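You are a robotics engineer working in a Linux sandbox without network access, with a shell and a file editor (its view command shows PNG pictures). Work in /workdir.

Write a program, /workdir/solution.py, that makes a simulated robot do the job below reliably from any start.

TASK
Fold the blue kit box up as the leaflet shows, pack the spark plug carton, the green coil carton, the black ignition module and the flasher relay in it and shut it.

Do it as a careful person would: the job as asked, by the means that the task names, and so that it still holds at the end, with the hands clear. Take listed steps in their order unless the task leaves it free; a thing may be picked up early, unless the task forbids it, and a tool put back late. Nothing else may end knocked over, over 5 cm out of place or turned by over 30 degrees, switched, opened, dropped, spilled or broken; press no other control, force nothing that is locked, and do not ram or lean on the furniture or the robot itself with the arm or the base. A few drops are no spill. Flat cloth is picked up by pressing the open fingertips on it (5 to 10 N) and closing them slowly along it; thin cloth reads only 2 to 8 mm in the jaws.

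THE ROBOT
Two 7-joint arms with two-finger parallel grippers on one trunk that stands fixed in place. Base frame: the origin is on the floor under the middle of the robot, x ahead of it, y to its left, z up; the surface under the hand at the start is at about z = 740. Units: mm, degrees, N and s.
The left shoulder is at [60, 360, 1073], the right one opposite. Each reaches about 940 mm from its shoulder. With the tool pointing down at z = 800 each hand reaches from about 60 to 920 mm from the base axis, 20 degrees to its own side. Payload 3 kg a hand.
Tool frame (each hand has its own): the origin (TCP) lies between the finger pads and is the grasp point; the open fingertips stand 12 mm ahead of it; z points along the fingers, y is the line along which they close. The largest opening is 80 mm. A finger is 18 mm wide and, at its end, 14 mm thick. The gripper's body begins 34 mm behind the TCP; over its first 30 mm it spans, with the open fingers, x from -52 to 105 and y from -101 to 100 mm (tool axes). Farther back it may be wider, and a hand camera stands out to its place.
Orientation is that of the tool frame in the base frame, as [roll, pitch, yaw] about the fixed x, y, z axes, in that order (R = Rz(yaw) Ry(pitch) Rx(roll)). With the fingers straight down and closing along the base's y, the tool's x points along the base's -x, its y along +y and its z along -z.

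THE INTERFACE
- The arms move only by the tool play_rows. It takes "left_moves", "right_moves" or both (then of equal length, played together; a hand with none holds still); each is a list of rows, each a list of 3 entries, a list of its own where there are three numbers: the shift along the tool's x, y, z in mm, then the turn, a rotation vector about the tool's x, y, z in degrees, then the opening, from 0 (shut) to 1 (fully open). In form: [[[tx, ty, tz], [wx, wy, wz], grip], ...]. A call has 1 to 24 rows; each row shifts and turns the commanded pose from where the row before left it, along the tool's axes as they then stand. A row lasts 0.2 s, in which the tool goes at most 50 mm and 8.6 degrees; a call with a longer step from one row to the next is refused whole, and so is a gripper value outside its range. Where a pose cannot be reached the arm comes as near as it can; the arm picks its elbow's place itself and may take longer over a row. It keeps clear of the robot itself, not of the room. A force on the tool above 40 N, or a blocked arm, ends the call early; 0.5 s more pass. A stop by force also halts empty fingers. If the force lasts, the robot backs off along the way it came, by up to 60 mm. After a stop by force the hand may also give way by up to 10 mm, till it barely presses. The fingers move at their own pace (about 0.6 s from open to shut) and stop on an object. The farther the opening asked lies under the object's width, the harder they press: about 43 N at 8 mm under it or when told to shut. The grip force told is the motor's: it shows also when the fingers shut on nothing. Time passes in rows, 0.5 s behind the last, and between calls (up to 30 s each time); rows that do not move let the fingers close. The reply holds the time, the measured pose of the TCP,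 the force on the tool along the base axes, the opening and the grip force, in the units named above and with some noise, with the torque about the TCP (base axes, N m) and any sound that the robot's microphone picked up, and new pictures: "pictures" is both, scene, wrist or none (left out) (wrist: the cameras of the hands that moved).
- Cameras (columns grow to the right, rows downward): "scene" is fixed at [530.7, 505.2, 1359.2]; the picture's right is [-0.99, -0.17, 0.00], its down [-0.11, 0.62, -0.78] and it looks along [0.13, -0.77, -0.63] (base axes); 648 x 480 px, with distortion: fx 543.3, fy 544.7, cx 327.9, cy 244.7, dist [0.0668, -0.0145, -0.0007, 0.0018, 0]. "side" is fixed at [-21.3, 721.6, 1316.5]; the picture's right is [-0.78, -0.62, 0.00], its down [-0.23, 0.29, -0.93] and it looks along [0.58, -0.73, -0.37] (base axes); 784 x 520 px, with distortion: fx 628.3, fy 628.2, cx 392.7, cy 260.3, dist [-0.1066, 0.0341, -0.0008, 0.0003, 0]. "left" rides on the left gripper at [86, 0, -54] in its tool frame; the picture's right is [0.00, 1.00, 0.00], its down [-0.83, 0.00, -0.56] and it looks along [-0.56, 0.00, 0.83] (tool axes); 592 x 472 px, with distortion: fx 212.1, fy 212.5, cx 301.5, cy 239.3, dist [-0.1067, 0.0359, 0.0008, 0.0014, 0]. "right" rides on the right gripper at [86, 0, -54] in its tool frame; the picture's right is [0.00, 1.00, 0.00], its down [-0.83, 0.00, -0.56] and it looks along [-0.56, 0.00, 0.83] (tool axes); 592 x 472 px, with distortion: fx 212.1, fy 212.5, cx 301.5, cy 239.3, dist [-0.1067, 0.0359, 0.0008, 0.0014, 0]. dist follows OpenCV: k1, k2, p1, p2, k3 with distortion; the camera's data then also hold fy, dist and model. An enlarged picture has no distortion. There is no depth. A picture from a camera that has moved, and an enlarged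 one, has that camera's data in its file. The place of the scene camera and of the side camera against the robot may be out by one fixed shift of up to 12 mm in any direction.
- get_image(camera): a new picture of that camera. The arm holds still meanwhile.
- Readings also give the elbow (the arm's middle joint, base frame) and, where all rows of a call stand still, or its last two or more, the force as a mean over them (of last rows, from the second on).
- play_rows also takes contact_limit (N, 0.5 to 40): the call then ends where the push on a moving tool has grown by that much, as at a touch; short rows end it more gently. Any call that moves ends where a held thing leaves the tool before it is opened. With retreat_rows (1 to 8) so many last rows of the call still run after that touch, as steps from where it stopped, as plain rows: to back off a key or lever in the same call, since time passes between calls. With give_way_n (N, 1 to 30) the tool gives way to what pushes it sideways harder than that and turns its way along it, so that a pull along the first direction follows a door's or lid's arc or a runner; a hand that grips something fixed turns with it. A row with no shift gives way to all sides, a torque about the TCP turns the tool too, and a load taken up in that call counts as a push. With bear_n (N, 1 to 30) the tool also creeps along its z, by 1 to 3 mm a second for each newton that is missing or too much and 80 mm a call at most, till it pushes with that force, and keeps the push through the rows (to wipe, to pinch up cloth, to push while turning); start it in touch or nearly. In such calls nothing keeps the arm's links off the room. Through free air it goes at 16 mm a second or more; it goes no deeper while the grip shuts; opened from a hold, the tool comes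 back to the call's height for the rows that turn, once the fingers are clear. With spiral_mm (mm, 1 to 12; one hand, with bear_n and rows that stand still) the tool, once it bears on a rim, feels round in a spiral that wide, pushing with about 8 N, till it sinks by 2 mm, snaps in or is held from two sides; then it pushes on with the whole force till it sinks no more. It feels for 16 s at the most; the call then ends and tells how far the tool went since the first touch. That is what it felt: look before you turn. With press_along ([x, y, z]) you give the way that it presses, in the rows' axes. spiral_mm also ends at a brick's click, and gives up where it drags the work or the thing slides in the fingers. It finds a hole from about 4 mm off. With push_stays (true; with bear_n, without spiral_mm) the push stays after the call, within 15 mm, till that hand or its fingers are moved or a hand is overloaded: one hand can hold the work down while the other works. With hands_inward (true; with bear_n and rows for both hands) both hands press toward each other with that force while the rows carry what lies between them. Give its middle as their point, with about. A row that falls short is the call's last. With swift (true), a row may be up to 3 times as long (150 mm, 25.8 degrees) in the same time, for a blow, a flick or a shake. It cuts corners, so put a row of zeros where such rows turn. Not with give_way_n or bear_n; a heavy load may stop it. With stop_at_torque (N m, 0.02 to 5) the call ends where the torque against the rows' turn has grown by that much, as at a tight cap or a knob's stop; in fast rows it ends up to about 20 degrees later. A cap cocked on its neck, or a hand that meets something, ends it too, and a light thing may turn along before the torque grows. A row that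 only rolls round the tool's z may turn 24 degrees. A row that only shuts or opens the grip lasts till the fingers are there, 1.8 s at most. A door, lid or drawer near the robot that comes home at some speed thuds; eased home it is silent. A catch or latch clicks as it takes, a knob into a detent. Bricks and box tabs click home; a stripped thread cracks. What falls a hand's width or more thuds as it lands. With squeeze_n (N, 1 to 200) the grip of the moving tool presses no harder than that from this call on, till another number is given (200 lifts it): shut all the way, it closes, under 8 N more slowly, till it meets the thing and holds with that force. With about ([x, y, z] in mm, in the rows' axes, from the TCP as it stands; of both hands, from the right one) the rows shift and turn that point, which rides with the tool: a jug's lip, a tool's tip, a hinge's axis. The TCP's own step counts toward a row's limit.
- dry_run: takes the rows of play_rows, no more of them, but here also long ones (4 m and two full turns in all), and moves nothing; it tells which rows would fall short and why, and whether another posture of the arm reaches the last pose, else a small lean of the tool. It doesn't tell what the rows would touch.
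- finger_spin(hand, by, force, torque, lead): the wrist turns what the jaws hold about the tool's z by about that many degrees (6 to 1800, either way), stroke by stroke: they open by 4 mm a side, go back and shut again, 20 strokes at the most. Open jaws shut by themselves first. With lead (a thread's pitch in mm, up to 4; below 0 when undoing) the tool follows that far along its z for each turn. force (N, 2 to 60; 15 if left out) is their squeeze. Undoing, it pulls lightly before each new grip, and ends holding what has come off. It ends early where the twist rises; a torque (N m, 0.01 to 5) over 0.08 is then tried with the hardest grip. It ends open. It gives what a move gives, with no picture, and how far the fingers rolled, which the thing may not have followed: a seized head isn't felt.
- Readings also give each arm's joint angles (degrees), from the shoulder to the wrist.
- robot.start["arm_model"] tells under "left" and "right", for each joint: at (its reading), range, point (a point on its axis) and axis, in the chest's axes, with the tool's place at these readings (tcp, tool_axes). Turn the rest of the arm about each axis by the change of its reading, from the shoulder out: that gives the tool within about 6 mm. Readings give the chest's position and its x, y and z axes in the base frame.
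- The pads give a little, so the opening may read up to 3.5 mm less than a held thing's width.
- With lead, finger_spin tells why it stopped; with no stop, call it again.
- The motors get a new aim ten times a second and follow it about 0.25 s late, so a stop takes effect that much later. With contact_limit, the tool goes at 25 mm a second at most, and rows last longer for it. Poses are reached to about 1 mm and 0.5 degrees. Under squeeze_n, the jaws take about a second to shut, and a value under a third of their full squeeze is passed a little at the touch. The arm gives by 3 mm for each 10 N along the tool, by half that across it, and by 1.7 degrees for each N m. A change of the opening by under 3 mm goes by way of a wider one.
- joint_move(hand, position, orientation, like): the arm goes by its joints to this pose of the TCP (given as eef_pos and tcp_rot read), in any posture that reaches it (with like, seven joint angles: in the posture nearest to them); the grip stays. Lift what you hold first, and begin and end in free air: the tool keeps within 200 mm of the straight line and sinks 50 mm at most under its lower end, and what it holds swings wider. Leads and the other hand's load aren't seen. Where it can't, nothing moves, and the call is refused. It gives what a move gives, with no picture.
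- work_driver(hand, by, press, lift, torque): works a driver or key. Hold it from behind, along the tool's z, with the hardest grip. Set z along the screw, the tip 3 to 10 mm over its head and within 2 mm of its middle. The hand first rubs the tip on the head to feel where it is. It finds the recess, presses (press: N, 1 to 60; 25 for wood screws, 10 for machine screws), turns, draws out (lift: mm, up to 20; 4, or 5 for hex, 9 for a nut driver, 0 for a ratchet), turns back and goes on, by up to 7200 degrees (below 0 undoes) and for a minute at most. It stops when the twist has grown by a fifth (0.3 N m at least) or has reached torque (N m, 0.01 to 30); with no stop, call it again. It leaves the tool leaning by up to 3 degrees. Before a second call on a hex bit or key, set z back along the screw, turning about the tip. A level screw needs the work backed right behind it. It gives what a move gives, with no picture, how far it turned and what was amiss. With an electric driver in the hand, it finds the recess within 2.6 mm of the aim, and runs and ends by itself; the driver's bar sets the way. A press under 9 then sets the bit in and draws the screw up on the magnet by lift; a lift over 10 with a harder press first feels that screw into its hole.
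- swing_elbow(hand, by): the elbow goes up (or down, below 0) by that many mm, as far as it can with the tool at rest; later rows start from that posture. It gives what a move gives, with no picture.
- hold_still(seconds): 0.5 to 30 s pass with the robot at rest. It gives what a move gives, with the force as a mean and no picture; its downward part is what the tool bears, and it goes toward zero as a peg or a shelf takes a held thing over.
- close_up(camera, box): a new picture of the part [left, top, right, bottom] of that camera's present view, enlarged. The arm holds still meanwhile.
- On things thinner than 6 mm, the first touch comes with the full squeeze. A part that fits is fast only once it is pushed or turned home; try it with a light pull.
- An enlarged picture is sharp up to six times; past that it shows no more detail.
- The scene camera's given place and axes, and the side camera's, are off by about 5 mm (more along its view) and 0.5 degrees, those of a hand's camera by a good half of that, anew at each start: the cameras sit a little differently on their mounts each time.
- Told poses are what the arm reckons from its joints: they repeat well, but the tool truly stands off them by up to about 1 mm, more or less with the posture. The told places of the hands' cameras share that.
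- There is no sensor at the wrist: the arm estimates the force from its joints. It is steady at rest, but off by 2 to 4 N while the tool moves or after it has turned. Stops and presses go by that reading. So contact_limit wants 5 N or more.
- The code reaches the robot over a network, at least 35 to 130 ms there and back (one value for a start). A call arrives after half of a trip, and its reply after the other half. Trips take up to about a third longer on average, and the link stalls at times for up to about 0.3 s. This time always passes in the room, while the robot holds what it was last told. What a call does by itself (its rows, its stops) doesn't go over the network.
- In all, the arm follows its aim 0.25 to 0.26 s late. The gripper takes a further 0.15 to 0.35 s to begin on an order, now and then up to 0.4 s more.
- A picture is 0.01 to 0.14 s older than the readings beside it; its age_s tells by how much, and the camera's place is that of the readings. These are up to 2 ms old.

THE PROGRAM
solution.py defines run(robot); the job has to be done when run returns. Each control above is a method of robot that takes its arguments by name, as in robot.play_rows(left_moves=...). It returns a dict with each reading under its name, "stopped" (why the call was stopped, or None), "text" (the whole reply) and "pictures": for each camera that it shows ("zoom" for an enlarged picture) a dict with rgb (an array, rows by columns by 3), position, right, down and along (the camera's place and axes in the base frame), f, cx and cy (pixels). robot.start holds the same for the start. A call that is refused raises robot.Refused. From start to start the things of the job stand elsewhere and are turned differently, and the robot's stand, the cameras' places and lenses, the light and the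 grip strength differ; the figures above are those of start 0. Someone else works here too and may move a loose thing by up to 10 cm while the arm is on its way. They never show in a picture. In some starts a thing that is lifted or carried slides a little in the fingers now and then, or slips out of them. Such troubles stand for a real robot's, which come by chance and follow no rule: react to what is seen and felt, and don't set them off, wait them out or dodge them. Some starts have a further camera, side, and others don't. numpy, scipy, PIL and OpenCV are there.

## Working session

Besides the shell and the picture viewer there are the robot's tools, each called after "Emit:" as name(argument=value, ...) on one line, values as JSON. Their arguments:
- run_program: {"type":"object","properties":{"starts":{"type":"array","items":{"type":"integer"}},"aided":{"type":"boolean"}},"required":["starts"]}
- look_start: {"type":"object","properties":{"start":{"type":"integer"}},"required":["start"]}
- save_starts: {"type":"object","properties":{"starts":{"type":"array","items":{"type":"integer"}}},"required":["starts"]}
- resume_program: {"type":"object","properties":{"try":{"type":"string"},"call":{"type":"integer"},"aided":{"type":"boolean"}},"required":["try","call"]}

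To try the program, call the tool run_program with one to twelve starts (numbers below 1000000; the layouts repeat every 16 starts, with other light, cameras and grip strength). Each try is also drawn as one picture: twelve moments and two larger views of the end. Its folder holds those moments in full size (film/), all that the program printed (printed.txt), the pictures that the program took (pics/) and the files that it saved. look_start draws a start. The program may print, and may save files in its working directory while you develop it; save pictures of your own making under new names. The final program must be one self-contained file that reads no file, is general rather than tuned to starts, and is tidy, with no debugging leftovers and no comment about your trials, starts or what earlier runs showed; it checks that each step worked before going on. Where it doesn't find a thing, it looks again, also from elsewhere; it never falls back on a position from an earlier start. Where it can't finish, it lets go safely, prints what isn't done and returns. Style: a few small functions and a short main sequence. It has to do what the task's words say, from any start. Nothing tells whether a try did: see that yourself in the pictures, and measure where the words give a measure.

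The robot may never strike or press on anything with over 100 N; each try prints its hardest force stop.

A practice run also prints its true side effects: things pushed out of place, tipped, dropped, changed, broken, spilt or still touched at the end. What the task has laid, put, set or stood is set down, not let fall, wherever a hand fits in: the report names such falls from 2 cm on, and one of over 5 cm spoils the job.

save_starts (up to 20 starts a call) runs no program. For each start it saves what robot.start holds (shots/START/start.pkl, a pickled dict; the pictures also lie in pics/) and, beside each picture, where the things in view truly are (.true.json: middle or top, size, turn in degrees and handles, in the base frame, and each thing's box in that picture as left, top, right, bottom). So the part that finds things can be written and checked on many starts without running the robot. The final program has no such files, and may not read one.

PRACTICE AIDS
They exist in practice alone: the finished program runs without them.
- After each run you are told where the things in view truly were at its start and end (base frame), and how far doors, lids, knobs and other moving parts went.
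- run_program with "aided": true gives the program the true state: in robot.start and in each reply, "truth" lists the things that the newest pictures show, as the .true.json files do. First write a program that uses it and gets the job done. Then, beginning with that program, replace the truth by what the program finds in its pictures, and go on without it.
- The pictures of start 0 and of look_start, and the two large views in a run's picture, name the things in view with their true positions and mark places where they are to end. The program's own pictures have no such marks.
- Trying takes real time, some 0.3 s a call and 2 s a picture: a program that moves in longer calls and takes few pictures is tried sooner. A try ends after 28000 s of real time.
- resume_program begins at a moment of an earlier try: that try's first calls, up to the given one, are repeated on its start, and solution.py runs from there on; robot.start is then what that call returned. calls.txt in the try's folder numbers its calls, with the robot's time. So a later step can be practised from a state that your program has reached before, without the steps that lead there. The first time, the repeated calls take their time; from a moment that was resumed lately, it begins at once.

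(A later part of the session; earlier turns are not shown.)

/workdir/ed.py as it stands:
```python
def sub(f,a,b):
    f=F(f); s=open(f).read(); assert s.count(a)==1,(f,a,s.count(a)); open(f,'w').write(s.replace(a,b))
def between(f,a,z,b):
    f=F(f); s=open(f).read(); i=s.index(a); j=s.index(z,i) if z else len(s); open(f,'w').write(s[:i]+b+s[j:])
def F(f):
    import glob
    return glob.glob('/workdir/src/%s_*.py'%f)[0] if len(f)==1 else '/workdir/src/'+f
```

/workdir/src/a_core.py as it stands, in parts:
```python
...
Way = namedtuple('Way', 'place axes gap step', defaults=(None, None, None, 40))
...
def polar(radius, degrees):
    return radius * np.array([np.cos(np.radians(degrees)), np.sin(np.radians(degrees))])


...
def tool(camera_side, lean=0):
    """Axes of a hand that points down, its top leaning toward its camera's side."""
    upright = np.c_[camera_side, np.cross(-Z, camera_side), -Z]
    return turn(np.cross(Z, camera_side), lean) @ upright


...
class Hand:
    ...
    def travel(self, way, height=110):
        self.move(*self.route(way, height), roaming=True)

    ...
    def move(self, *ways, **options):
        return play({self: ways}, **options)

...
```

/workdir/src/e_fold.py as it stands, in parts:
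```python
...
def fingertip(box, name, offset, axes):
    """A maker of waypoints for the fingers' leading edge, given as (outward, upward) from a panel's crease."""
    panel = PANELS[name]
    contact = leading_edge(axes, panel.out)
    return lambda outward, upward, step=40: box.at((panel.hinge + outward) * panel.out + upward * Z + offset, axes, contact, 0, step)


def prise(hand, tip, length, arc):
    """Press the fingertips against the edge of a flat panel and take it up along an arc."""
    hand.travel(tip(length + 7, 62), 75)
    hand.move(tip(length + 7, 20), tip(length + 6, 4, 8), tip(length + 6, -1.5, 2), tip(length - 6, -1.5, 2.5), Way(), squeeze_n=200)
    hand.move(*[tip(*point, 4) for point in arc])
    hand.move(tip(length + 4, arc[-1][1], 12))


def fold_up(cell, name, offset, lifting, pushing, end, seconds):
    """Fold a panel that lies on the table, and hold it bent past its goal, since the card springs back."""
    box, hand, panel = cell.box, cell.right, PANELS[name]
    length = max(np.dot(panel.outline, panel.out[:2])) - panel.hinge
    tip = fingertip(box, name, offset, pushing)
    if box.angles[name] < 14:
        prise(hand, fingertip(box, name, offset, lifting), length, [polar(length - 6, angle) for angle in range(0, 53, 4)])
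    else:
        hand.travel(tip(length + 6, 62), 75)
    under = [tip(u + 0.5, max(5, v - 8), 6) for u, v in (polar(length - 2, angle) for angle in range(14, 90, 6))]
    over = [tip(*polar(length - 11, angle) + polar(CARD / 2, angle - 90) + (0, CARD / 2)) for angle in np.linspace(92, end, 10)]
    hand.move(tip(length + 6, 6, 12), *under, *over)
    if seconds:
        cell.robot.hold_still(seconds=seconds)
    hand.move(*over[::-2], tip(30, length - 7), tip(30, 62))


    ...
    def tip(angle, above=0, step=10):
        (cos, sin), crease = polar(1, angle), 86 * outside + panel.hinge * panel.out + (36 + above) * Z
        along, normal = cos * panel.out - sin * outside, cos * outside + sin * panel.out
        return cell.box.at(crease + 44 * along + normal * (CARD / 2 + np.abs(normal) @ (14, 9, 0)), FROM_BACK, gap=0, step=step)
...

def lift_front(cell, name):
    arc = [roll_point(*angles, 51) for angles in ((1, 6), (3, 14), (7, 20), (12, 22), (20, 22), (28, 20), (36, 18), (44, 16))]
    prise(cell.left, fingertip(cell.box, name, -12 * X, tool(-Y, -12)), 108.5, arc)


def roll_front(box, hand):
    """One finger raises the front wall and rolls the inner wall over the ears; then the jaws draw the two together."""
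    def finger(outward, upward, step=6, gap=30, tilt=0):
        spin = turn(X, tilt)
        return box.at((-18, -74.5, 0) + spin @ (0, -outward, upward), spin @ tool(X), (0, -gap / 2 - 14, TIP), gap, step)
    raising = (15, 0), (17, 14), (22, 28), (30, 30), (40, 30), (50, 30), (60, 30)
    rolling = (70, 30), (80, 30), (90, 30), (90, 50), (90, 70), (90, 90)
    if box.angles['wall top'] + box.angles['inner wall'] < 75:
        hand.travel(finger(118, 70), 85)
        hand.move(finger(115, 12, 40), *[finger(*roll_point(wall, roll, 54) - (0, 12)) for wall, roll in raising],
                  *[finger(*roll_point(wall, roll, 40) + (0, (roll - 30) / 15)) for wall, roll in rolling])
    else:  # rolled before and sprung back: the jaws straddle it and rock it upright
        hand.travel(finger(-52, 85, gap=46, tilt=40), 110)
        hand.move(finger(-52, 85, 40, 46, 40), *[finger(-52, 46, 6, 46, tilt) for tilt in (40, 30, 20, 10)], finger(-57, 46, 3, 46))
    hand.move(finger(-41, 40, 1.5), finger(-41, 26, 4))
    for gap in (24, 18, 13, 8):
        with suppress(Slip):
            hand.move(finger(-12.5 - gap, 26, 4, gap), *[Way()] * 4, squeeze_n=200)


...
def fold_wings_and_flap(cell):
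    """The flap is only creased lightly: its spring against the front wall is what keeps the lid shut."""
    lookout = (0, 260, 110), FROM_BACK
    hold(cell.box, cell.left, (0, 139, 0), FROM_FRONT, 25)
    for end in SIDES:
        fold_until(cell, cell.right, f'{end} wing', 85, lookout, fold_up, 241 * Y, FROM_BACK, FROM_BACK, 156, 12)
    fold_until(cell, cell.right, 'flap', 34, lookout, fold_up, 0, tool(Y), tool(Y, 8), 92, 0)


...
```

```bash
cd /workdir && cat > e1.py <<'F'
from ed import *
between('e','def prise(','def fold_up(','''def prise(hand, low, tip, length, end):
    """Press the fingertips against the edge of a flat panel, and take it up along an arc that far."""
    hand.travel(low(length + 7, 62), 75)
    hand.move(low(length + 7, 20), low(length + 6, 4, 8), low(length + 6, -1.5, 2), low(length - 6, -1.5, 2.5), Way(), squeeze_n=200)
    hand.move(*[tip(*polar(length - 6, angle), 4) for angle in range(4, end + 1, 4)])
    hand.move(tip(length + 4, polar(length - 6, end)[1], 12))


''')
sub('e',"prise(hand, fingertip(box, name, offset, lifting), length, [polar(length - 6, angle) for angle in range(0, 53, 4)])","prise(hand, fingertip(box, name, offset, lifting), tip, length, 52)")
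between('e','def lift_front(','def roll_front(','''def lift_front(cell, name):
    prise(cell.left, *[fingertip(cell.box, name, -12 * X, tool(-Y, lean)) for lean in (-12, 8)], 108.5, 60)


''')
sub('e',"fold_up, 0, tool(Y), tool(Y, 8), 92, 0)","fold_up, 0, tool(Y, -10), tool(Y, 8), 92, 0)")
F
python3 e1.py && ./mk 0 99 "" 4
```

```text
(no output)
```

Emit:
run_program(starts=[128,131,132,133,134,135,136,138], aided=true)

```text
start 128: the program ran to its end; ended at 1309 s after 806 calls; force stops 0; side effects: none; picture: runs/101_start128/film.png
truly, at the start (base frame, mm): blue kit box middle [702.0, -192.0, 741.0], turned 160.0 degrees; spark plug carton middle [597.0, -518.0, 753.0], turned 42.0 degrees; blue kit box inside top [702.0, -193.0, 742.0], turned 160.0 degrees; green coil carton middle [797.0, -541.0, 762.0], turned -87.0 degrees; black ignition module middle [570.0, 108.0, 751.0], turned 87.0 degrees; flasher relay middle [805.0, 75.0, 760.0], turned -27.0 degrees; blue kit box right lid wing middle [536.0, -346.0, 741.0], turned to 0.0 degrees (shut 90.0, open 0.0); blue kit box right back ear middle [563.0, -248.0, 741.0], turned to 0.0 degrees (shut 90.0, open 0.0); blue kit box right front ear middle [632.0, -58.0, 741.0], turned to -0.0 degrees (shut 90.0, open 0.0); blue kit box lid flap middle [602.0, -465.0, 741.0], turned to -0.0 degrees (shut 90.0, open 0.0); blue kit box lid middle [634.0, -378.0, 741.0], turned to -0.0 degrees (shut 90.0, open 0.0); blue kit box inner wall middle [756.0, -45.0, 741.0], turned to -0.0 degrees (shut 90.0, open 0.0); blue kit box wall top middle [746.0, -71.0, 741.0], turned to -0.0 degrees (shut 90.0, open 0.0); blue kit box front wall middle [737.0, -98.0, 741.0], turned to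 -0.0 degrees (shut 90.0, open 0.0); blue kit box right side middle [597.0, -154.0, 741.0], turned to -0.0 degrees (shut 90.0, open 0.0); blue kit box back wall middle [667.0, -287.0, 741.0], turned to -0.0 degrees (shut 90.0, open 0.0)
truly, at the end (base frame, mm): blue kit box middle [601.0, -116.0, 741.0], turned 178.0 degrees; spark plug carton middle [592.0, -160.0, 754.0], turned -1.0 degrees; blue kit box inside top [601.0, -117.0, 742.0], turned 178.0 degrees; green coil carton middle [653.0, -113.0, 764.0], turned -91.0 degrees; black ignition module middle [601.0, -97.0, 753.0], turned 88.0 degrees; flasher relay middle [546.0, -96.0, 762.0], turned 44.0 degrees; blue kit box wall top middle [603.0, -43.0, 793.0], turned to 89.0 degrees (shut 90.0, open 0.0); blue kit box back wall middle [598.0, -191.0, 767.0], turned to 87.7 degrees (shut 90.0, open 0.0); blue kit box right back ear middle [540.0, -186.0, 767.0], turned to 89.5 degrees (shut 90.0, open 0.0); blue kit box front wall middle [603.0, -41.0, 767.0], turned to 89.5 degrees (shut 90.0, open 0.0); blue kit box left back ear middle [657.0, -190.0, 767.0], turned to 89.5 degrees (shut 90.0, open 0.0); blue kit box right front ear middle [546.0, -41.0, 767.0], turned to 89.6 degrees (shut 90.0, open 0.0); blue kit box inner wall middle [603.0, -46.0, 767.0], turned to 90.2 degrees (shut 90.0, open 0.0); blue kit box lid flap middle [603.0, -49.0, 771.0], turned to 87.4 degrees (shut 90.0, open 0.0); folded blue t-shirt middle [647.0, 451.0, 769.0], turned -89.0 degrees; blue kit box left front ear middle [660.0, -45.0, 767.0], turned to 89.6 degrees (shut 90.0, open 0.0)
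truly, parts that move: blue kit box right lid wing turns from 90 (shut) to 0 (open) degrees: 0 at the start, -0.3 to 152.5 on the way, 90.6 at the end; blue kit box right back ear turns from 90 (shut) to 0 (open) degrees: 0 at the start, -42.1 to 153.7 on the way, 89.5 at the end; blue kit box right front ear turns from 90 (shut) to 0 (open) degrees: -0 at the start, -42.2 to 154.1 on the way, 89.6 at the end; blue kit box lid flap turns from 90 (shut) to 0 (open) degrees: -0 at the start, -0 to 105.2 on the way, 87.4 at the end; blue kit box lid turns from 90 (shut) to 0 (open) degrees: -0 at the start, -0.2 to 92.4 on the way, 92.4 at the end; blue kit box inner wall turns from 90 (shut) to 0 (open) degrees: -0 at the start, -0 to 110.9 on the way, 90.2 at the end; blue kit box wall top turns from 90 (shut) to 0 (open) degrees: -0 at the start, -0.4 to 102.4 on the way, 89 at the end; blue kit box front wall turns from 90 (shut) to 0 (open) degrees: -0 at the start, -0 to 90.5 on the way, 89.5 at the end

start 131: the program ran to its end; ended at 1169 s after 775 calls; force stops 0; side effects: none; picture: runs/101_start131/film.png
truly, at the start (base frame, mm): blue kit box middle [689.0, -125.0, 741.0], turned 161.0 degrees; spark plug carton middle [728.0, -516.0, 752.0], turned -90.0 degrees; blue kit box inside top [688.0, -126.0, 742.0], turned 161.0 degrees; green coil carton middle [733.0, -618.0, 762.0], turned 147.0 degrees; black ignition module middle [548.0, 129.0, 751.0], turned 132.0 degrees; flasher relay middle [689.0, 127.0, 760.0], turned -75.0 degrees; blue kit box right front ear middle [617.0, 8.0, 741.0], turned to -0.0 degrees (shut 90.0, open 0.0); blue kit box right lid wing middle [525.0, -281.0, 741.0], turned to 0.0 degrees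 (shut 90.0, open 0.0); blue kit box inner wall middle [741.0, 23.0, 741.0], turned to -0.0 degrees (shut 90.0, open 0.0); blue kit box wall top middle [732.0, -4.0, 741.0], turned to -0.0 degrees (shut 90.0, open 0.0); blue kit box lid flap middle [592.0, -399.0, 741.0], turned to 0.0 degrees (shut 90.0, open 0.0); blue kit box front wall middle [722.0, -30.0, 741.0], turned to -0.0 degrees (shut 90.0, open 0.0); blue kit box lid middle [623.0, -312.0, 741.0], turned to 0.0 degrees (shut 90.0, open 0.0); blue kit box right side middle [583.0, -88.0, 741.0], turned to -0.0 degrees (shut 90.0, open 0.0); blue kit box right back ear middle [550.0, -182.0, 741.0], turned to 0.0 degrees (shut 90.0, open 0.0); folded blue t-shirt middle [647.0, 451.0, 769.0], turned -89.0 degrees
truly, at the end (base frame, mm): blue kit box middle [594.0, -113.0, 741.0], turned 179.0 degrees; spark plug carton middle [584.0, -157.0, 754.0], turned 180.0 degrees; blue kit box inside top [594.0, -114.0, 742.0], turned 179.0 degrees; green coil carton middle [646.0, -109.0, 764.0], turned -91.0 degrees; black ignition module middle [592.0, -95.0, 753.0], turned 90.0 degrees; flasher relay middle [540.0, -94.0, 762.0], turned -46.0 degrees; blue kit box wall top middle [594.0, -40.0, 793.0], turned to 89.7 degrees (shut 90.0, open 0.0); blue kit box back wall middle [593.0, -188.0, 767.0], turned to 87.7 degrees (shut 90.0, open 0.0); blue kit box front wall middle [594.0, -38.0, 767.0], turned to 89.5 degrees (shut 90.0, open 0.0); blue kit box right back ear middle [534.0, -184.0, 767.0], turned to 89.5 degrees (shut 90.0, open 0.0); blue kit box inner wall middle [594.0, -43.0, 767.0], turned to 89.5 degrees (shut 90.0, open 0.0); blue kit box right front ear middle [537.0, -40.0, 767.0],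 turned to 89.6 degrees (shut 90.0, open 0.0); blue kit box left back ear middle [651.0, -186.0, 767.0], turned to 89.5 degrees (shut 90.0, open 0.0); blue kit box lid flap middle [594.0, -46.0, 769.0], turned to 86.8 degrees (shut 90.0, open 0.0); blue kit box left front ear middle [651.0, -41.0, 767.0], turned to 89.6 degrees (shut 90.0, open 0.0); folded blue t-shirt middle [647.0, 451.0, 769.0], turned -89.0 degrees
truly, parts that move: blue kit box right front ear turns from 90 (shut) to 0 (open) degrees: -0 at the start, -47.2 to 154 on the way, 89.6 at the end; blue kit box right lid wing turns from 90 (shut) to 0 (open) degrees: 0 at the start, -1.1 to 153.3 on the way, 91 at the end; blue kit box inner wall turns from 90 (shut) to 0 (open) degrees: -0 at the start, -0 to 95.8 on the way, 89.5 at the end; blue kit box wall top turns from 90 (shut) to 0 (open) degrees: -0 at the start, -0.4 to 102.2 on the way, 89.7 at the end; blue kit box lid flap turns from 90 (shut) to 0 (open) degrees: 0 at the start, 0 to 105.6 on the way, 86.8 at the end; blue kit box front wall turns from 90 (shut) to 0 (open) degrees: -0 at the start, -0 to 90.5 on the way, 89.5 at the end; blue kit box lid turns from 90 (shut) to 0 (open) degrees: 0 at the start, -0.6 to 93.1 on the way, 93.1 at the end; blue kit box right side turns from 90 (shut) to 0 (open) degrees: -0 at the start, -0 to 154.2 on the way, 89.4 at the end

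start 132: the program ran to its end; ended at 1192 s after 757 calls; force stops 0; side effects: none; picture: runs/101_start132/film.png
truly, at the start (base frame, mm): blue kit box middle [691.0, -102.0, 741.0], turned 164.0 degrees; spark plug carton middle [805.0, -496.0, 752.0], turned -141.0 degrees; blue kit box inside top [691.0, -103.0, 742.0], turned 164.0 degrees; green coil carton middle [646.0, -485.0, 762.0], turned 96.0 degrees; black ignition module middle [762.0, 197.0, 751.0], turned 96.0 degrees; flasher relay middle [600.0, 161.0, 760.0], turned -24.0 degrees; blue kit box right lid wing middle [537.0, -267.0, 741.0], turned to 0.0 degrees (shut 90.0, open 0.0); blue kit box right front ear middle [612.0, 26.0, 741.0], turned to -0.0 degrees (shut 90.0, open 0.0); blue kit box lid flap middle [611.0, -381.0, 741.0], turned to 0.0 degrees (shut 90.0, open 0.0); blue kit box right back ear middle [556.0, -167.0, 741.0], turned to 0.0 degrees (shut 90.0, open 0.0); blue kit box inner wall middle [735.0, 49.0, 741.0], turned to -0.0 degrees (shut 90.0, open 0.0); blue kit box lid middle [637.0, -292.0, 741.0], turned to 0.0 degrees (shut 90.0, open 0.0); blue kit box wall top middle [727.0, 22.0, 741.0], turned to -0.0 degrees (shut 90.0, open 0.0); blue kit box front wall middle [719.0, -5.0, 741.0], turned to -0.0 degrees (shut 90.0, open 0.0); blue kit box right side middle [584.0, -71.0, 741.0], turned to -0.0 degrees (shut 90.0, open 0.0); blue kit box back wall middle [664.0, -199.0, 741.0], turned to -0.0 degrees (shut 90.0, open 0.0)
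truly, at the end (base frame, mm): blue kit box middle [597.0, -116.0, 741.0], turned -180.0 degrees; spark plug carton middle [591.0, -164.0, 754.0], turned 179.0 degrees; blue kit box inside top [597.0, -118.0, 742.0], turned -180.0 degrees; green coil carton middle [650.0, -115.0, 764.0], turned 90.0 degrees; black ignition module middle [596.0, -100.0, 753.0], turned 88.0 degrees; flasher relay middle [545.0, -99.0, 762.0], turned 40.0 degrees; blue kit box wall top middle [597.0, -44.0, 793.0], turned to 88.4 degrees (shut 90.0, open 0.0); blue kit box back wall middle [598.0, -192.0, 767.0], turned to 87.7 degrees (shut 90.0, open 0.0); blue kit box right back ear middle [539.0, -189.0, 767.0], turned to 89.5 degrees (shut 90.0, open 0.0); blue kit box front wall middle [597.0, -42.0, 767.0], turned to 89.5 degrees (shut 90.0, open 0.0); blue kit box left back ear middle [656.0, -189.0, 767.0], turned to 89.5 degrees (shut 90.0, open 0.0); blue kit box inner wall middle [597.0, -47.0, 768.0], turned to 90.8 degrees (shut 90.0, open 0.0); blue kit box lid flap middle [597.0, -50.0, 771.0], turned to 87.5 degrees (shut 90.0, open 0.0); blue kit box right front ear middle [540.0, -44.0, 767.0], turned to 89.6 degrees (shut 90.0, open 0.0); blue kit box left front ear middle [654.0, -44.0, 767.0], turned to 89.6 degrees (shut 90.0, open 0.0); blue kit box lid middle [597.0, -122.0, 793.0], turned to 92.3 degrees (shut 90.0, open 0.0)
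truly, parts that move: blue kit box right lid wing turns from 90 (shut) to 0 (open) degrees: 0 at the start, -0.2 to 151 on the way, 89.8 at the end; blue kit box right front ear turns from 90 (shut) to 0 (open) degrees: -0 at the start, -34.8 to 153.9 on the way, 89.6 at the end; blue kit box lid flap turns from 90 (shut) to 0 (open) degrees: 0 at the start, 0 to 101.6 on the way, 87.5 at the end; blue kit box right back ear turns from 90 (shut) to 0 (open) degrees: 0 at the start, -34.7 to 153.5 on the way, 89.5 at the end; blue kit box inner wall turns from 90 (shut) to 0 (open) degrees: -0 at the start, -0 to 109.8 on the way, 90.8 at the end; blue kit box lid turns from 90 (shut) to 0 (open) degrees: 0 at the start, -0.9 to 92.3 on the way, 92.3 at the end; blue kit box wall top turns from 90 (shut) to 0 (open) degrees: -0 at the start, -0.4 to 102.3 on the way, 88.4 at the end; blue kit box front wall turns from 90 (shut) to 0 (open) degrees: -0 at the start, -0 to 90.5 on the way, 89.5 at the end

start 133: the program ran to its end; ended at 1189 s after 785 calls; force stops 0; side effects: none; picture: runs/101_start133/film.png
truly, at the start (base frame, mm): blue kit box middle [658.0, -137.0, 741.0], turned 171.0 degrees; spark plug carton middle [604.0, -473.0, 753.0], turned -158.0 degrees; blue kit box inside top [658.0, -138.0, 742.0], turned 171.0 degrees; green coil carton middle [771.0, -486.0, 762.0], turned -46.0 degrees; black ignition module middle [628.0, 179.0, 751.0], turned 121.0 degrees; flasher relay middle [573.0, 81.0, 760.0], turned -32.0 degrees; blue kit box right lid wing middle [525.0, -320.0, 741.0], turned to 0.0 degrees (shut 90.0, open 0.0); blue kit box lid middle [627.0, -332.0, 741.0], turned to -0.0 degrees (shut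 90.0, open 0.0); blue kit box right back ear middle [532.0, -218.0, 741.0], turned to 0.0 degrees (shut 90.0, open 0.0); blue kit box lid flap middle [613.0, -424.0, 741.0], turned to -0.0 degrees (shut 90.0, open 0.0); blue kit box back wall middle [642.0, -236.0, 741.0], turned to -0.0 degrees (shut 90.0, open 0.0); blue kit box left lid wing middle [728.0, -352.0, 741.0], turned to 0.0 degrees (shut 90.0, open 0.0); blue kit box right side middle [547.0, -119.0, 741.0], turned to -0.0 degrees (shut 90.0, open 0.0); blue kit box right front ear middle [563.0, -19.0, 741.0], turned to -0.0 degrees (shut 90.0, open 0.0); blue kit box left back ear middle [753.0, -253.0, 741.0], turned to 0.0 degrees (shut 90.0, open 0.0); blue kit box left side middle [769.0, -154.0, 741.0], turned to 0.0 degrees (shut 90.0, open 0.0)
truly, at the end (base frame, mm): blue kit box middle [597.0, -110.0, 741.0], turned 180.0 degrees; spark plug carton middle [588.0, -156.0, 754.0], turned -180.0 degrees; blue kit box inside top [597.0, -112.0, 742.0], turned 180.0 degrees; green coil carton middle [647.0, -107.0, 764.0], turned -180.0 degrees; black ignition module middle [593.0, -95.0, 753.0], turned 89.0 degrees; flasher relay middle [543.0, -93.0, 762.0], turned 42.0 degrees; blue kit box wall top middle [597.0, -38.0, 793.0], turned to 89.0 degrees (shut 90.0, open 0.0); blue kit box back wall middle [596.0, -186.0, 767.0], turned to 88.5 degrees (shut 90.0, open 0.0); blue kit box front wall middle [597.0, -36.0, 767.0], turned to 89.5 degrees (shut 90.0, open 0.0); blue kit box inner wall middle [597.0, -41.0, 767.0], turned to 90.2 degrees (shut 90.0, open 0.0); blue kit box right front ear middle [540.0, -38.0, 767.0], turned to 89.6 degrees (shut 90.0, open 0.0); blue kit box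 right back ear middle [538.0, -182.0, 767.0], turned to 89.5 degrees (shut 90.0, open 0.0); blue kit box lid flap middle [597.0, -44.0, 769.0], turned to 87.8 degrees (shut 90.0, open 0.0); blue kit box left back ear middle [655.0, -183.0, 767.0], turned to 90.5 degrees (shut 90.0, open 0.0); blue kit box left front ear middle [654.0, -38.0, 767.0], turned to 89.6 degrees (shut 90.0, open 0.0); blue kit box lid middle [597.0, -115.0, 792.0], turned to 92.2 degrees (shut 90.0, open 0.0)
truly, parts that move: blue kit box right lid wing turns from 90 (shut) to 0 (open) degrees: 0 at the start, -0.2 to 153.8 on the way, 91.8 at the end; blue kit box lid turns from 90 (shut) to 0 (open) degrees: -0 at the start, -0.9 to 92.2 on the way, 92.2 at the end; blue kit box right back ear turns from 90 (shut) to 0 (open) degrees: 0 at the start, -45 to 152.1 on the way, 89.5 at the end; blue kit box lid flap turns from 90 (shut) to 0 (open) degrees: -0 at the start, -0 to 110.6 on the way, 87.8 at the end; blue kit box back wall turns from 90 (shut) to 0 (open) degrees: -0 at the start, -1 to 90.5 on the way, 88.5 at the end; blue kit box left lid wing turns from 90 (shut) to 0 (open) degrees: 0 at the start, 0 to 152.5 on the way, 91 at the end; blue kit box right side turns from 90 (shut) to 0 (open) degrees: -0 at the start, -0 to 153.7 on the way, 89.3 at the end; blue kit box right front ear turns from 90 (shut) to 0 (open) degrees: -0 at the start, -45.1 to 154.3 on the way, 89.6 at the end

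start 134: the program ran to its end; ended at 1535 s after 978 calls; force stops 0; side effects: none; picture: runs/101_start134/film.png
truly, at the start (base frame, mm): blue kit box middle [661.0, -204.0, 741.0], turned 157.0 degrees; spark plug carton middle [594.0, -546.0, 753.0], turned -117.0 degrees; blue kit box inside top [660.0, -205.0, 742.0], turned 157.0 degrees; green coil carton middle [710.0, -534.0, 762.0], turned -67.0 degrees; black ignition module middle [608.0, 148.0, 751.0], turned -167.0 degrees; flasher relay middle [760.0, -6.0, 760.0], turned -57.0 degrees; blue kit box right lid wing middle [487.0, -348.0, 741.0], turned to 0.0 degrees (shut 90.0, open 0.0); blue kit box lid flap middle [545.0, -471.0, 741.0], turned to -0.0 degrees (shut 90.0, open 0.0); blue kit box lid middle [582.0, -385.0, 741.0], turned to -0.0 degrees (shut 90.0, open 0.0); blue kit box right back ear middle [519.0, -251.0, 741.0], turned to 0.0 degrees (shut 90.0, open 0.0); blue kit box right front ear middle [599.0, -67.0, 741.0], turned to -0.0 degrees (shut 90.0, open 0.0); blue kit box back wall middle [621.0, -296.0, 741.0], turned to 0.0 degrees (shut 90.0, open 0.0); blue kit box left lid wing middle [675.0, -430.0, 741.0], turned to 0.0 degrees (shut 90.0, open 0.0); blue kit box right side middle [558.0, -160.0, 741.0], turned to -0.0 degrees (shut 90.0, open 0.0); blue kit box inner wall middle [723.0, -60.0, 741.0], turned to -0.0 degrees (shut 90.0, open 0.0); blue kit box wall top middle [712.0, -86.0, 741.0], turned to -0.0 degrees (shut 90.0, open 0.0)
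truly, at the end (base frame, mm): blue kit box middle [602.0, -124.0, 741.0], turned 179.0 degrees; spark plug carton middle [595.0, -168.0, 754.0], turned 178.0 degrees; blue kit box inside top [602.0, -125.0, 742.0], turned 179.0 degrees; green coil carton middle [656.0, -121.0, 764.0], turned -91.0 degrees; black ignition module middle [602.0, -106.0, 753.0], turned 89.0 degrees; flasher relay middle [551.0, -103.0, 762.0], turned 0.0 degrees; blue kit box back wall middle [600.0, -200.0, 767.0], turned to 87.7 degrees (shut 90.0, open 0.0); blue kit box wall top middle [604.0, -51.0, 793.0], turned to 88.0 degrees (shut 90.0, open 0.0); blue kit box right back ear middle [542.0, -195.0, 767.0], turned to 89.5 degrees (shut 90.0, open 0.0); blue kit box left back ear middle [659.0, -198.0, 767.0], turned to 89.5 degrees (shut 90.0, open 0.0); blue kit box front wall middle [604.0, -49.0, 767.0], turned to 89.5 degrees (shut 90.0, open 0.0); folded blue t-shirt middle [647.0, 451.0, 769.0], turned -89.0 degrees; blue kit box right front ear middle [547.0, -50.0, 767.0], turned to 89.6 degrees (shut 90.0, open 0.0); blue kit box inner wall middle [604.0, -54.0, 768.0], turned to 91.2 degrees (shut 90.0, open 0.0); blue kit box lid flap middle [603.0, -58.0, 769.0], turned to 86.8 degrees (shut 90.0, open 0.0); blue kit box left front ear middle [661.0, -53.0, 767.0], turned to 89.6 degrees (shut 90.0, open 0.0)
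truly, parts that move: blue kit box right lid wing turns from 90 (shut) to 0 (open) degrees: 0 at the start, -0.1 to 153.1 on the way, 91 at the end; blue kit box lid flap turns from 90 (shut) to 0 (open) degrees: -0 at the start, -0.1 to 104.1 on the way, 86.8 at the end; blue kit box lid turns from 90 (shut) to 0 (open) degrees: -0 at the start, -1 to 93 on the way, 93 at the end; blue kit box right back ear turns from 90 (shut) to 0 (open) degrees: 0 at the start, -44.9 to 153.7 on the way, 89.5 at the end; blue kit box right front ear turns from 90 (shut) to 0 (open) degrees: -0 at the start, -45 to 154.6 on the way, 89.6 at the end; blue kit box back wall turns from 90 (shut) to 0 (open) degrees: 0 at the start, -2.5 to 90.5 on the way, 87.7 at the end; blue kit box left lid wing turns from 90 (shut) to 0 (open) degrees: 0 at the start, 0 to 152.7 on the way, 90.8 at the end; blue kit box right side turns from 90 (shut) to 0 (open) degrees: -0 at the start, -0 to 153.7 on the way, 89.3 at the end

start 135: the program ran to its end; ended at 1181 s after 767 calls; force stops 0; side effects: none; picture: runs/101_start135/film.png
truly, at the start (base frame, mm): blue kit box middle [664.0, -145.0, 741.0], turned 165.0 degrees; spark plug carton middle [729.0, -547.0, 752.0], turned 150.0 degrees; blue kit box inside top [664.0, -146.0, 742.0], turned 165.0 degrees; green coil carton middle [612.0, -489.0, 762.0], turned -21.0 degrees; black ignition module middle [635.0, 234.0, 751.0], turned -114.0 degrees; flasher relay middle [537.0, 203.0, 760.0], turned -53.0 degrees; blue kit box inner wall middle [704.0, 7.0, 741.0], turned to -0.0 degrees (shut 90.0, open 0.0); blue kit box wall top middle [697.0, -20.0, 741.0], turned to -0.0 degrees (shut 90.0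, open 0.0); blue kit box right front ear middle [582.0, -19.0, 741.0], turned to -0.0 degrees (shut 90.0, open 0.0); blue kit box front wall middle [690.0, -48.0, 741.0], turned to -0.0 degrees (shut 90.0, open 0.0); blue kit box lid flap middle [590.0, -426.0, 741.0], turned to 0.0 degrees (shut 90.0, open 0.0); blue kit box right lid wing middle [514.0, -314.0, 741.0], turned to 0.0 degrees (shut 90.0, open 0.0); blue kit box lid middle [614.0, -336.0, 741.0], turned to 0.0 degrees (shut 90.0, open 0.0); blue kit box left front ear middle [798.0, -75.0, 741.0], turned to -0.0 degrees (shut 90.0, open 0.0); blue kit box left lid wing middle [712.0, -366.0, 741.0], turned to 0.0 degrees (shut 90.0, open 0.0); blue kit box right back ear middle [531.0, -213.0, 741.0], turned to 0.0 degrees (shut 90.0, open 0.0)
truly, at the end (base frame, mm): blue kit box middle [598.0, -117.0, 741.0], turned 178.0 degrees; spark plug carton middle [588.0, -162.0, 754.0], turned 178.0 degrees; blue kit box inside top [598.0, -118.0, 742.0], turned 178.0 degrees; green coil carton middle [649.0, -115.0, 764.0], turned 178.0 degrees; black ignition module middle [596.0, -103.0, 753.0], turned -92.0 degrees; flasher relay middle [545.0, -97.0, 762.0], turned -22.0 degrees; blue kit box wall top middle [600.0, -44.0, 793.0], turned to 89.6 degrees (shut 90.0, open 0.0); blue kit box back wall middle [596.0, -192.0, 767.0], turned to 87.7 degrees (shut 90.0, open 0.0); blue kit box right back ear middle [538.0, -187.0, 767.0], turned to 89.5 degrees (shut 90.0, open 0.0); blue kit box left back ear middle [654.0, -191.0, 767.0], turned to 89.5 degrees (shut 90.0, open 0.0); blue kit box front wall middle [600.0, -42.0, 767.0], turned to 89.5 degrees (shut 90.0, open 0.0); blue kit box right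 front ear middle [544.0, -42.0, 767.0], turned to 89.6 degrees (shut 90.0, open 0.0); blue kit box inner wall middle [600.0, -47.0, 767.0], turned to 89.7 degrees (shut 90.0, open 0.0); blue kit box lid flap middle [600.0, -50.0, 769.0], turned to 86.7 degrees (shut 90.0, open 0.0); blue kit box left front ear middle [657.0, -46.0, 767.0], turned to 89.6 degrees (shut 90.0, open 0.0); blue kit box lid middle [598.0, -122.0, 792.0], turned to 93.2 degrees (shut 90.0, open 0.0)
truly, parts that move: blue kit box inner wall turns from 90 (shut) to 0 (open) degrees: -0 at the start, -0 to 96.6 on the way, 89.7 at the end; blue kit box wall top turns from 90 (shut) to 0 (open) degrees: -0 at the start, -0.4 to 102.7 on the way, 89.6 at the end; blue kit box right front ear turns from 90 (shut) to 0 (open) degrees: -0 at the start, -44.5 to 154.1 on the way, 89.6 at the end; blue kit box front wall turns from 90 (shut) to 0 (open) degrees: -0 at the start, -0 to 90.5 on the way, 89.5 at the end; blue kit box lid flap turns from 90 (shut) to 0 (open) degrees: 0 at the start, 0 to 103.6 on the way, 86.7 at the end; blue kit box right lid wing turns from 90 (shut) to 0 (open) degrees: 0 at the start, -0.1 to 151.9 on the way, 90.1 at the end; blue kit box lid turns from 90 (shut) to 0 (open) degrees: 0 at the start, 0 to 93.2 on the way, 93.2 at the end; blue kit box left front ear turns from 90 (shut) to 0 (open) degrees: -0 at the start, -39.3 to 154.3 on the way, 89.6 at the end

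start 136: the program ran to its end; ended at 147 s after 145 calls; force stops 0; side effects: none; picture: runs/101_start136/film.png
truly, at the start (base frame, mm): blue kit box middle [692.0, -93.0, 741.0], turned 177.0 degrees; spark plug carton middle [876.0, -511.0, 752.0], turned -179.0 degrees; blue kit box inside top [692.0, -94.0, 742.0], turned 177.0 degrees; green coil carton middle [658.0, -501.0, 762.0], turned -29.0 degrees; black ignition module middle [590.0, 140.0, 751.0], turned 46.0 degrees; flasher relay middle [751.0, 150.0, 760.0], turned 35.0 degrees; blue kit box right lid wing middle [580.0, -289.0, 741.0], turned to 0.0 degrees (shut 90.0, open 0.0); blue kit box lid flap middle [678.0, -383.0, 741.0], turned to 0.0 degrees (shut 90.0, open 0.0); blue kit box lid middle [683.0, -290.0, 741.0], turned to 0.0 degrees (shut 90.0, open 0.0); blue kit box right back ear middle [576.0, -187.0, 741.0], turned to 0.0 degrees (shut 90.0, open 0.0); blue kit box back wall middle [687.0, -193.0, 741.0], turned to -0.0 degrees (shut 90.0, open 0.0); blue kit box right front ear middle [586.0, 14.0, 741.0], turned to -0.0 degrees (shut 90.0, open 0.0); blue kit box left lid wing middle [785.0, -299.0, 741.0], turned to 0.0 degrees (shut 90.0, open 0.0); blue kit box right side middle [581.0, -87.0, 741.0], turned to -0.0 degrees (shut 90.0, open 0.0); blue kit box left back ear middle [799.0, -198.0, 741.0], turned to 0.0 degrees (shut 90.0, open 0.0); blue kit box wall top middle [699.0, 36.0, 741.0], turned to -0.0 degrees (shut 90.0, open 0.0)
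truly, at the end (base frame, mm): blue kit box middle [692.0, -93.0, 741.0], turned 177.0 degrees; spark plug carton middle [876.0, -511.0, 752.0], turned -179.0 degrees; blue kit box inside top [692.0, -94.0, 742.0], turned 177.0 degrees; green coil carton middle [647.0, -530.0, 762.0], turned -89.0 degrees; black ignition module middle [611.0, 122.0, 751.0], turned 49.0 degrees; flasher relay middle [751.0, 150.0, 760.0], turned 35.0 degrees; blue kit box inner wall middle [700.0, 64.0, 741.0], turned to -0.0 degrees (shut 90.0, open 0.0); blue kit box right front ear middle [586.0, 14.0, 741.0], turned to -0.0 degrees (shut 90.0, open 0.0); blue kit box wall top middle [699.0, 36.0, 741.0], turned to -0.0 degrees (shut 90.0, open 0.0); blue kit box front wall middle [697.0, 8.0, 741.0], turned to -0.0 degrees (shut 90.0, open 0.0); blue kit box right side middle [581.0, -87.0, 741.0], turned to -0.0 degrees (shut 90.0, open 0.0); blue kit box left front ear middle [809.0, 3.0, 741.0], turned to -0.0 degrees (shut 90.0, open 0.0); blue kit box left side middle [804.0, -98.0, 741.0], turned to -0.0 degrees (shut 90.0, open 0.0); blue kit box right back ear middle [576.0, -187.0, 741.0], turned to 0.0 degrees (shut 90.0, open 0.0); folded blue t-shirt middle [655.0, 442.0, 749.0], turned -91.0 degrees; folded blue t-shirt middle [647.0, 451.0, 769.0], turned -89.0 degrees
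truly, parts that move: blue kit box right lid wing turns from 90 (shut) to 0 (open) degrees: 0 at the start, 0 to 0 on the way, 0 at the end; blue kit box lid flap turns from 90 (shut) to 0 (open) degrees: 0 at the start, 0 to 0 on the way, 0 at the end; blue kit box lid turns from 90 (shut) to 0 (open) degrees: 0 at the start, 0 to 0 on the way, 0 at the end; blue kit box right back ear turns from 90 (shut) to 0 (open) degrees: 0 at the start, 0 to 0 on the way, 0 at the end; blue kit box back wall turns from 90 (shut) to 0 (open) degrees: -0 at the start, -0 to -0 on the way, -0 at the end; blue kit box right front ear turns from 90 (shut) to 0 (open) degrees: -0 at the start, -0 to -0 on the way, -0 at the end; blue kit box left lid wing turns from 90 (shut) to 0 (open) degrees: 0 at the start, 0 to 0 on the way, 0 at the end; blue kit box right side turns from 90 (shut) to 0 (open) degrees: -0 at the start, -0 to -0 on the way, -0 at the end

start 138: the program ran to its end; ended at 1188 s after 779 calls; force stops 0; side effects: none; picture: runs/101_start138/film.png
truly, at the start (base frame, mm): blue kit box middle [715.0, -181.0, 741.0], turned -179.0 degrees; spark plug carton middle [637.0, -544.0, 752.0], turned -169.0 degrees; blue kit box inside top [715.0, -182.0, 742.0], turned -179.0 degrees; green coil carton middle [742.0, -517.0, 764.0], turned -105.0 degrees; black ignition module middle [884.0, 132.0, 751.0], turned 145.0 degrees; flasher relay middle [770.0, 39.0, 760.0], turned -83.0 degrees; folded blue t-shirt middle [647.0, 451.0, 769.0], turned -89.0 degrees; blue kit box right lid wing middle [616.0, -384.0, 741.0], turned to 0.0 degrees (shut 90.0, open 0.0); folded blue t-shirt middle [655.0, 442.0, 749.0], turned -91.0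 degrees; blue kit box right back ear middle [605.0, -283.0, 741.0], turned to 0.0 degrees (shut 90.0, open 0.0); blue kit box lid middle [719.0, -379.0, 741.0], turned to -0.0 degrees (shut 90.0, open 0.0); blue kit box lid flap middle [720.0, -472.0, 741.0], turned to -0.0 degrees (shut 90.0, open 0.0); blue kit box back wall middle [717.0, -282.0, 741.0], turned to -0.0 degrees (shut 90.0, open 0.0); blue kit box right side middle [603.0, -183.0, 741.0], turned to -0.0 degrees (shut 90.0, open 0.0); blue kit box left lid wing middle [821.0, -380.0, 741.0], turned to 0.0 degrees (shut 90.0, open 0.0); blue kit box left back ear middle [828.0, -279.0, 741.0], turned to 0.0 degrees (shut 90.0, open 0.0)
truly, at the end (base frame, mm): blue kit box middle [595.0, -110.0, 741.0], turned 180.0 degrees; spark plug carton middle [586.0, -152.0, 754.0], turned -180.0 degrees; blue kit box inside top [595.0, -111.0, 742.0], turned 180.0 degrees; green coil carton middle [649.0, -103.0, 764.0], turned -91.0 degrees; black ignition module middle [591.0, -92.0, 753.0], turned 90.0 degrees; flasher relay middle [542.0, -90.0, 762.0], turned -23.0 degrees; blue kit box wall top middle [596.0, -37.0, 793.0], turned to 90.1 degrees (shut 90.0, open 0.0); blue kit box back wall middle [595.0, -186.0, 767.0], turned to 87.7 degrees (shut 90.0, open 0.0); blue kit box front wall middle [596.0, -35.0, 767.0], turned to 89.5 degrees (shut 90.0, open 0.0); blue kit box inner wall middle [596.0, -40.0, 767.0], turned to 89.1 degrees (shut 90.0, open 0.0); blue kit box right front ear middle [539.0, -37.0, 767.0], turned to 89.6 degrees (shut 90.0, open 0.0); blue kit box lid flap middle [596.0, -44.0, 769.0], turned to 86.8 degrees (shut 90.0, open 0.0); blue kit box right back ear middle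 [536.0, -182.0, 767.0], turned to 89.5 degrees (shut 90.0, open 0.0); blue kit box left back ear middle [653.0, -183.0, 767.0], turned to 89.5 degrees (shut 90.0, open 0.0); blue kit box left front ear middle [653.0, -38.0, 767.0], turned to 89.6 degrees (shut 90.0, open 0.0); folded blue t-shirt middle [647.0, 451.0, 769.0], turned -89.0 degrees
truly, parts that move: blue kit box right lid wing turns from 90 (shut) to 0 (open) degrees: 0 at the start, 0 to 151.6 on the way, 89.9 at the end; blue kit box right back ear turns from 90 (shut) to 0 (open) degrees: 0 at the start, -43.1 to 154.9 on the way, 89.5 at the end; blue kit box lid turns from 90 (shut) to 0 (open) degrees: -0 at the start, -0.7 to 93 on the way, 93 at the end; blue kit box lid flap turns from 90 (shut) to 0 (open) degrees: -0 at the start, -0.1 to 103.9 on the way, 86.8 at the end; blue kit box back wall turns from 90 (shut) to 0 (open) degrees: -0 at the start, -3.3 to 90.5 on the way, 87.7 at the end; blue kit box right side turns from 90 (shut) to 0 (open) degrees: -0 at the start, -0 to 153.3 on the way, 89.7 at the end; blue kit box left lid wing turns from 90 (shut) to 0 (open) degrees: 0 at the start, 0 to 152.7 on the way, 90.9 at the end; blue kit box left back ear turns from 90 (shut) to 0 (open) degrees: 0 at the start, -41.6 to 151.4 on the way, 89.5 at the end
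```

```bash
cd /workdir; ./ls_ 101; for d in runs/101_*; do ./lf ${d##*/} 'STEP 4' 7 170 | grep -oE 'FW=[^N]*' | tr '\n' '|'; echo; done; cut -c1-220 runs/101_start136/log.txt | grep -v drift | head -30; cat runs/101_*/arms.txt | sort -k2 -n | head -3 | cut -c1-120
```

```text
== 101_start128 0:#0 1:#103 2:#178 3:#250 4:#309 5:#407 6:#452 7:#519 8:#550 9:#724 END #788 t=1284 real 1396 clicks 2 picks 7
    CLOSE #508 -9 knob/plate door 166
BW=87 lid=93/92 flap=64/87 NWG=93/91 FWG=91 
== 101_start131 0:#0 1:#94 2:#166 3:#231 4:#291 5:#379 6:#423 7:#492 8:#527 9:#701 END #758 t=1149 real 1273 clicks 2 picks 7
    CLOSE #481 -8 knob/plate door 165
BW=87 lid=93/93 flap=63/87 NWG=92/91 FWG=92 
== 101_start132 0:#0 1:#79 2:#151 3:#219 4:#276 5:#386 6:#432 7:#501 8:#536 9:#676 END #740 t=1171 real 1340 clicks 2 picks 6
    CLOSE #490 -9 knob/plate door 164
BW=87 lid=95/92 flap=63/88 NWG=92/90 FWG=92 
== 101_start133 0:#0 1:#152 2:#224 3:#294 4:#352 5:#436 6:#480 7:#549 8:#584 9:#711 END #768 t=1169 real 1266 clicks 2 picks 8
  TROUBLE #64  left hand): the held thing left the tool[slide_blank, clear_table, relocate, g]
    CLOSE #538 -7 knob/plate door 165
BW=88 lid=92/92 flap=64/88 NWG=93/92 FWG=92 
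== 101_start134 0:#0 1:#133 2:#205 3:#275 4:#335 5:#614 6:#660 7:#732 8:#766 9:#897 END #960 t=1511 real 1550 clicks 4 picks 7
  TROUBLE #455 the tabs have not clicked into their slots [fold_front]
  TROUBLE #547 the tabs have not clicked into their slots [fold_front]
    CLOSE #721 -8 knob/plate door 158
BW=87 lid=94/93 flap=60/87 NWG=93/91 FWG=92 
== 101_start135 0:#0 1:#60 2:#132 3:#200 4:#261 5:#344 6:#389 7:#456 8:#491 9:#691 END #749 t=1158 real 1316 clicks 2 picks 8
    CLOSE #445 -8 knob/plate door 164
  TROUBLE #518  right hand): the held thing left the tool[pack, relocate, g, put]
  TROUBLE #625 the flasher relay is not properly in the jaws [pack, relocate, g, pick]
BW=87 lid=93/93 flap=63/87 NWG=92/90 FWG=92 
== 101_start136 0:#0 clicks 0 picks 7
  TROUBLE #44 no room to set the ignition module down [slide_blank, clear_table, relocate, g]
  TROUBLE #63 no room to set the ignition module down [slide_blank, clear_table, relocate, g]
  TROUBLE #83 no room to set the ignition module down [slide_blank, clear_table, relocate, g]
  TROUBLE #102 no room to set the ignition module down [slide_blank, clear_table, relocate, g]
  TROUBLE #122 no room to set the ignition module down [slide_blank, clear_table, relocate, g]
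  TROUBLE #141 no room to set the ignition module down [slide_blank, clear_table, relocate, g]

== 101_start138 0:#0 1:#105 2:#180 3:#235 4:#294 5:#377 6:#434 7:#502 8:#536 9:#705 END #762 t=1166 real 1236 clicks 2 picks 7
    CLOSE #491 -9 knob/plate door 166
BW=87 lid=93/93 flap=63/87 NWG=93/90 FWG=92 
FW=20/19 |
FW=20/19 |
FW=21/20 |
FW=19/19 |
FW=18/18 WT=0/4 IW=5/0 |
FW=20/20 |

FW=20/20 |
STEP 0 slide_blank #0 t=0 real 0
  room [ 502. 1027. -693.  198.  869. -328.  130.]
  #6 t=10 box lr [692.2 -89.2 177.1] err [0.2 3.8 0.1] 
  #6 parts coil[659 -500 -28]e[2 0 0] spark[883 -511 0]e[7 0 -1] flasher[747 146 16]e[-4 -4 -4] ignition[590 134 45]e[0 -6 -1]
  #16 parts coil[657 -498 -30]e[-1 3 -1]
  #21 pick coil carton right [ 657.1 -498.   774. ] roll 60 lean -0 w 44.2
  #29 put coil carton [ 650. -530.  774.]
  #32 t=38 box lr [692.1 -89.  177.2] err [0.1 4.  0.2] 
  #32 parts coil[649 -530 0]e[3 0 -1] spark[880 -511 0]e[4 0 -1] flasher[747 145 17]e[-4 -4 -3] ignition[589 134 46]e[0 -6 0]
  #39 parts ignition[593 138 48]e[3 -2 3]
  #44 pick ignition module left [593. 138. 762.] roll 49 lean -0 w 38.1
  #44 put ignition module None
  TROUBLE #44 no room to set the ignition module down [('slide_blank', 871), ('clear_table', 849), ('relocate', 836), ('g', 1324)]
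  #51 t=56 box lr [692.3 -89.1 177.2] err [0.3 3.9 0.2] 
  #51 parts coil[649 -530 0]e[2 0 -1] spark[884 -511 0]e[8 0 -1] flasher[747 145 18]e[-4 -5 -1] ignition[593 132 45]e[0 -6 -2]
  #58 parts ignition[595 134 45]e[2 -3 -1]
  #63 pick ignition module left [595.2 134.7 762. ] roll 46 lean -0 w 37.6
  #63 put ignition module None
  TROUBLE #63 no room to set the ignition module down [('slide_blank', 871), ('clear_table', 849), ('relocate', 836), ('g', 1324)]
  #71 t=75 box lr [692.  -88.9 177.2] err [-0.   4.1  0.2] 
  #71 parts coil[649 -530 0]e[3 0 -1] spark[882 -511 0]e[6 0 -1] flasher[747 145 11]e[-4 -4 6] ignition[597 125 41]e[-1 -6 -6]
  #78 parts ignition[601 130 47]e[3 -2 0]
  #83 pick ignition module left [601. 130. 762.] roll 47 lean 0 w 37.7
  #83 put ignition module None
  TROUBLE #83 no room to set the ignition module down [('slide_blank', 871), ('clear_table', 849), ('relocate', 836), ('g', 1324)]
  #90 t=93 box lr [692.2 -89.1 177.2] err [0.2 3.9 0.2] 
  #90 parts coil[649 -530 0]e[3 -1 -1] spark[880 -511 0]e[5 0 -1] flasher[745 145 -7]e[-5 -4 2] ignition[601 122 45]e[0 -6 -2]
  #97 parts ignition[604 127 228]e[3 -2 2]
  #102 pick ignition module left [604.  127.5 762. ] roll 49 lean -0 w 37.9
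  #102 put ignition module None
490 -9 knob/plate door 164 p [ 595 -258  756] [ 343  200 1041] [ 16  88  60  55 -59  46 -29] [ 594 -435  753] [ 303 -247
491 -9 knob/plate door 166 p [ 593 -254  756] [ 346  205 1047] [ 15  87  58  57 -57  45 -28] [ 592 -432  754] [ 301 -246
508 -9 knob/plate door 166 p [ 596 -258  756] [ 340  197 1041] [ 17  88  60  54 -57  47 -30] [ 589 -437  753] [ 301 -246
```

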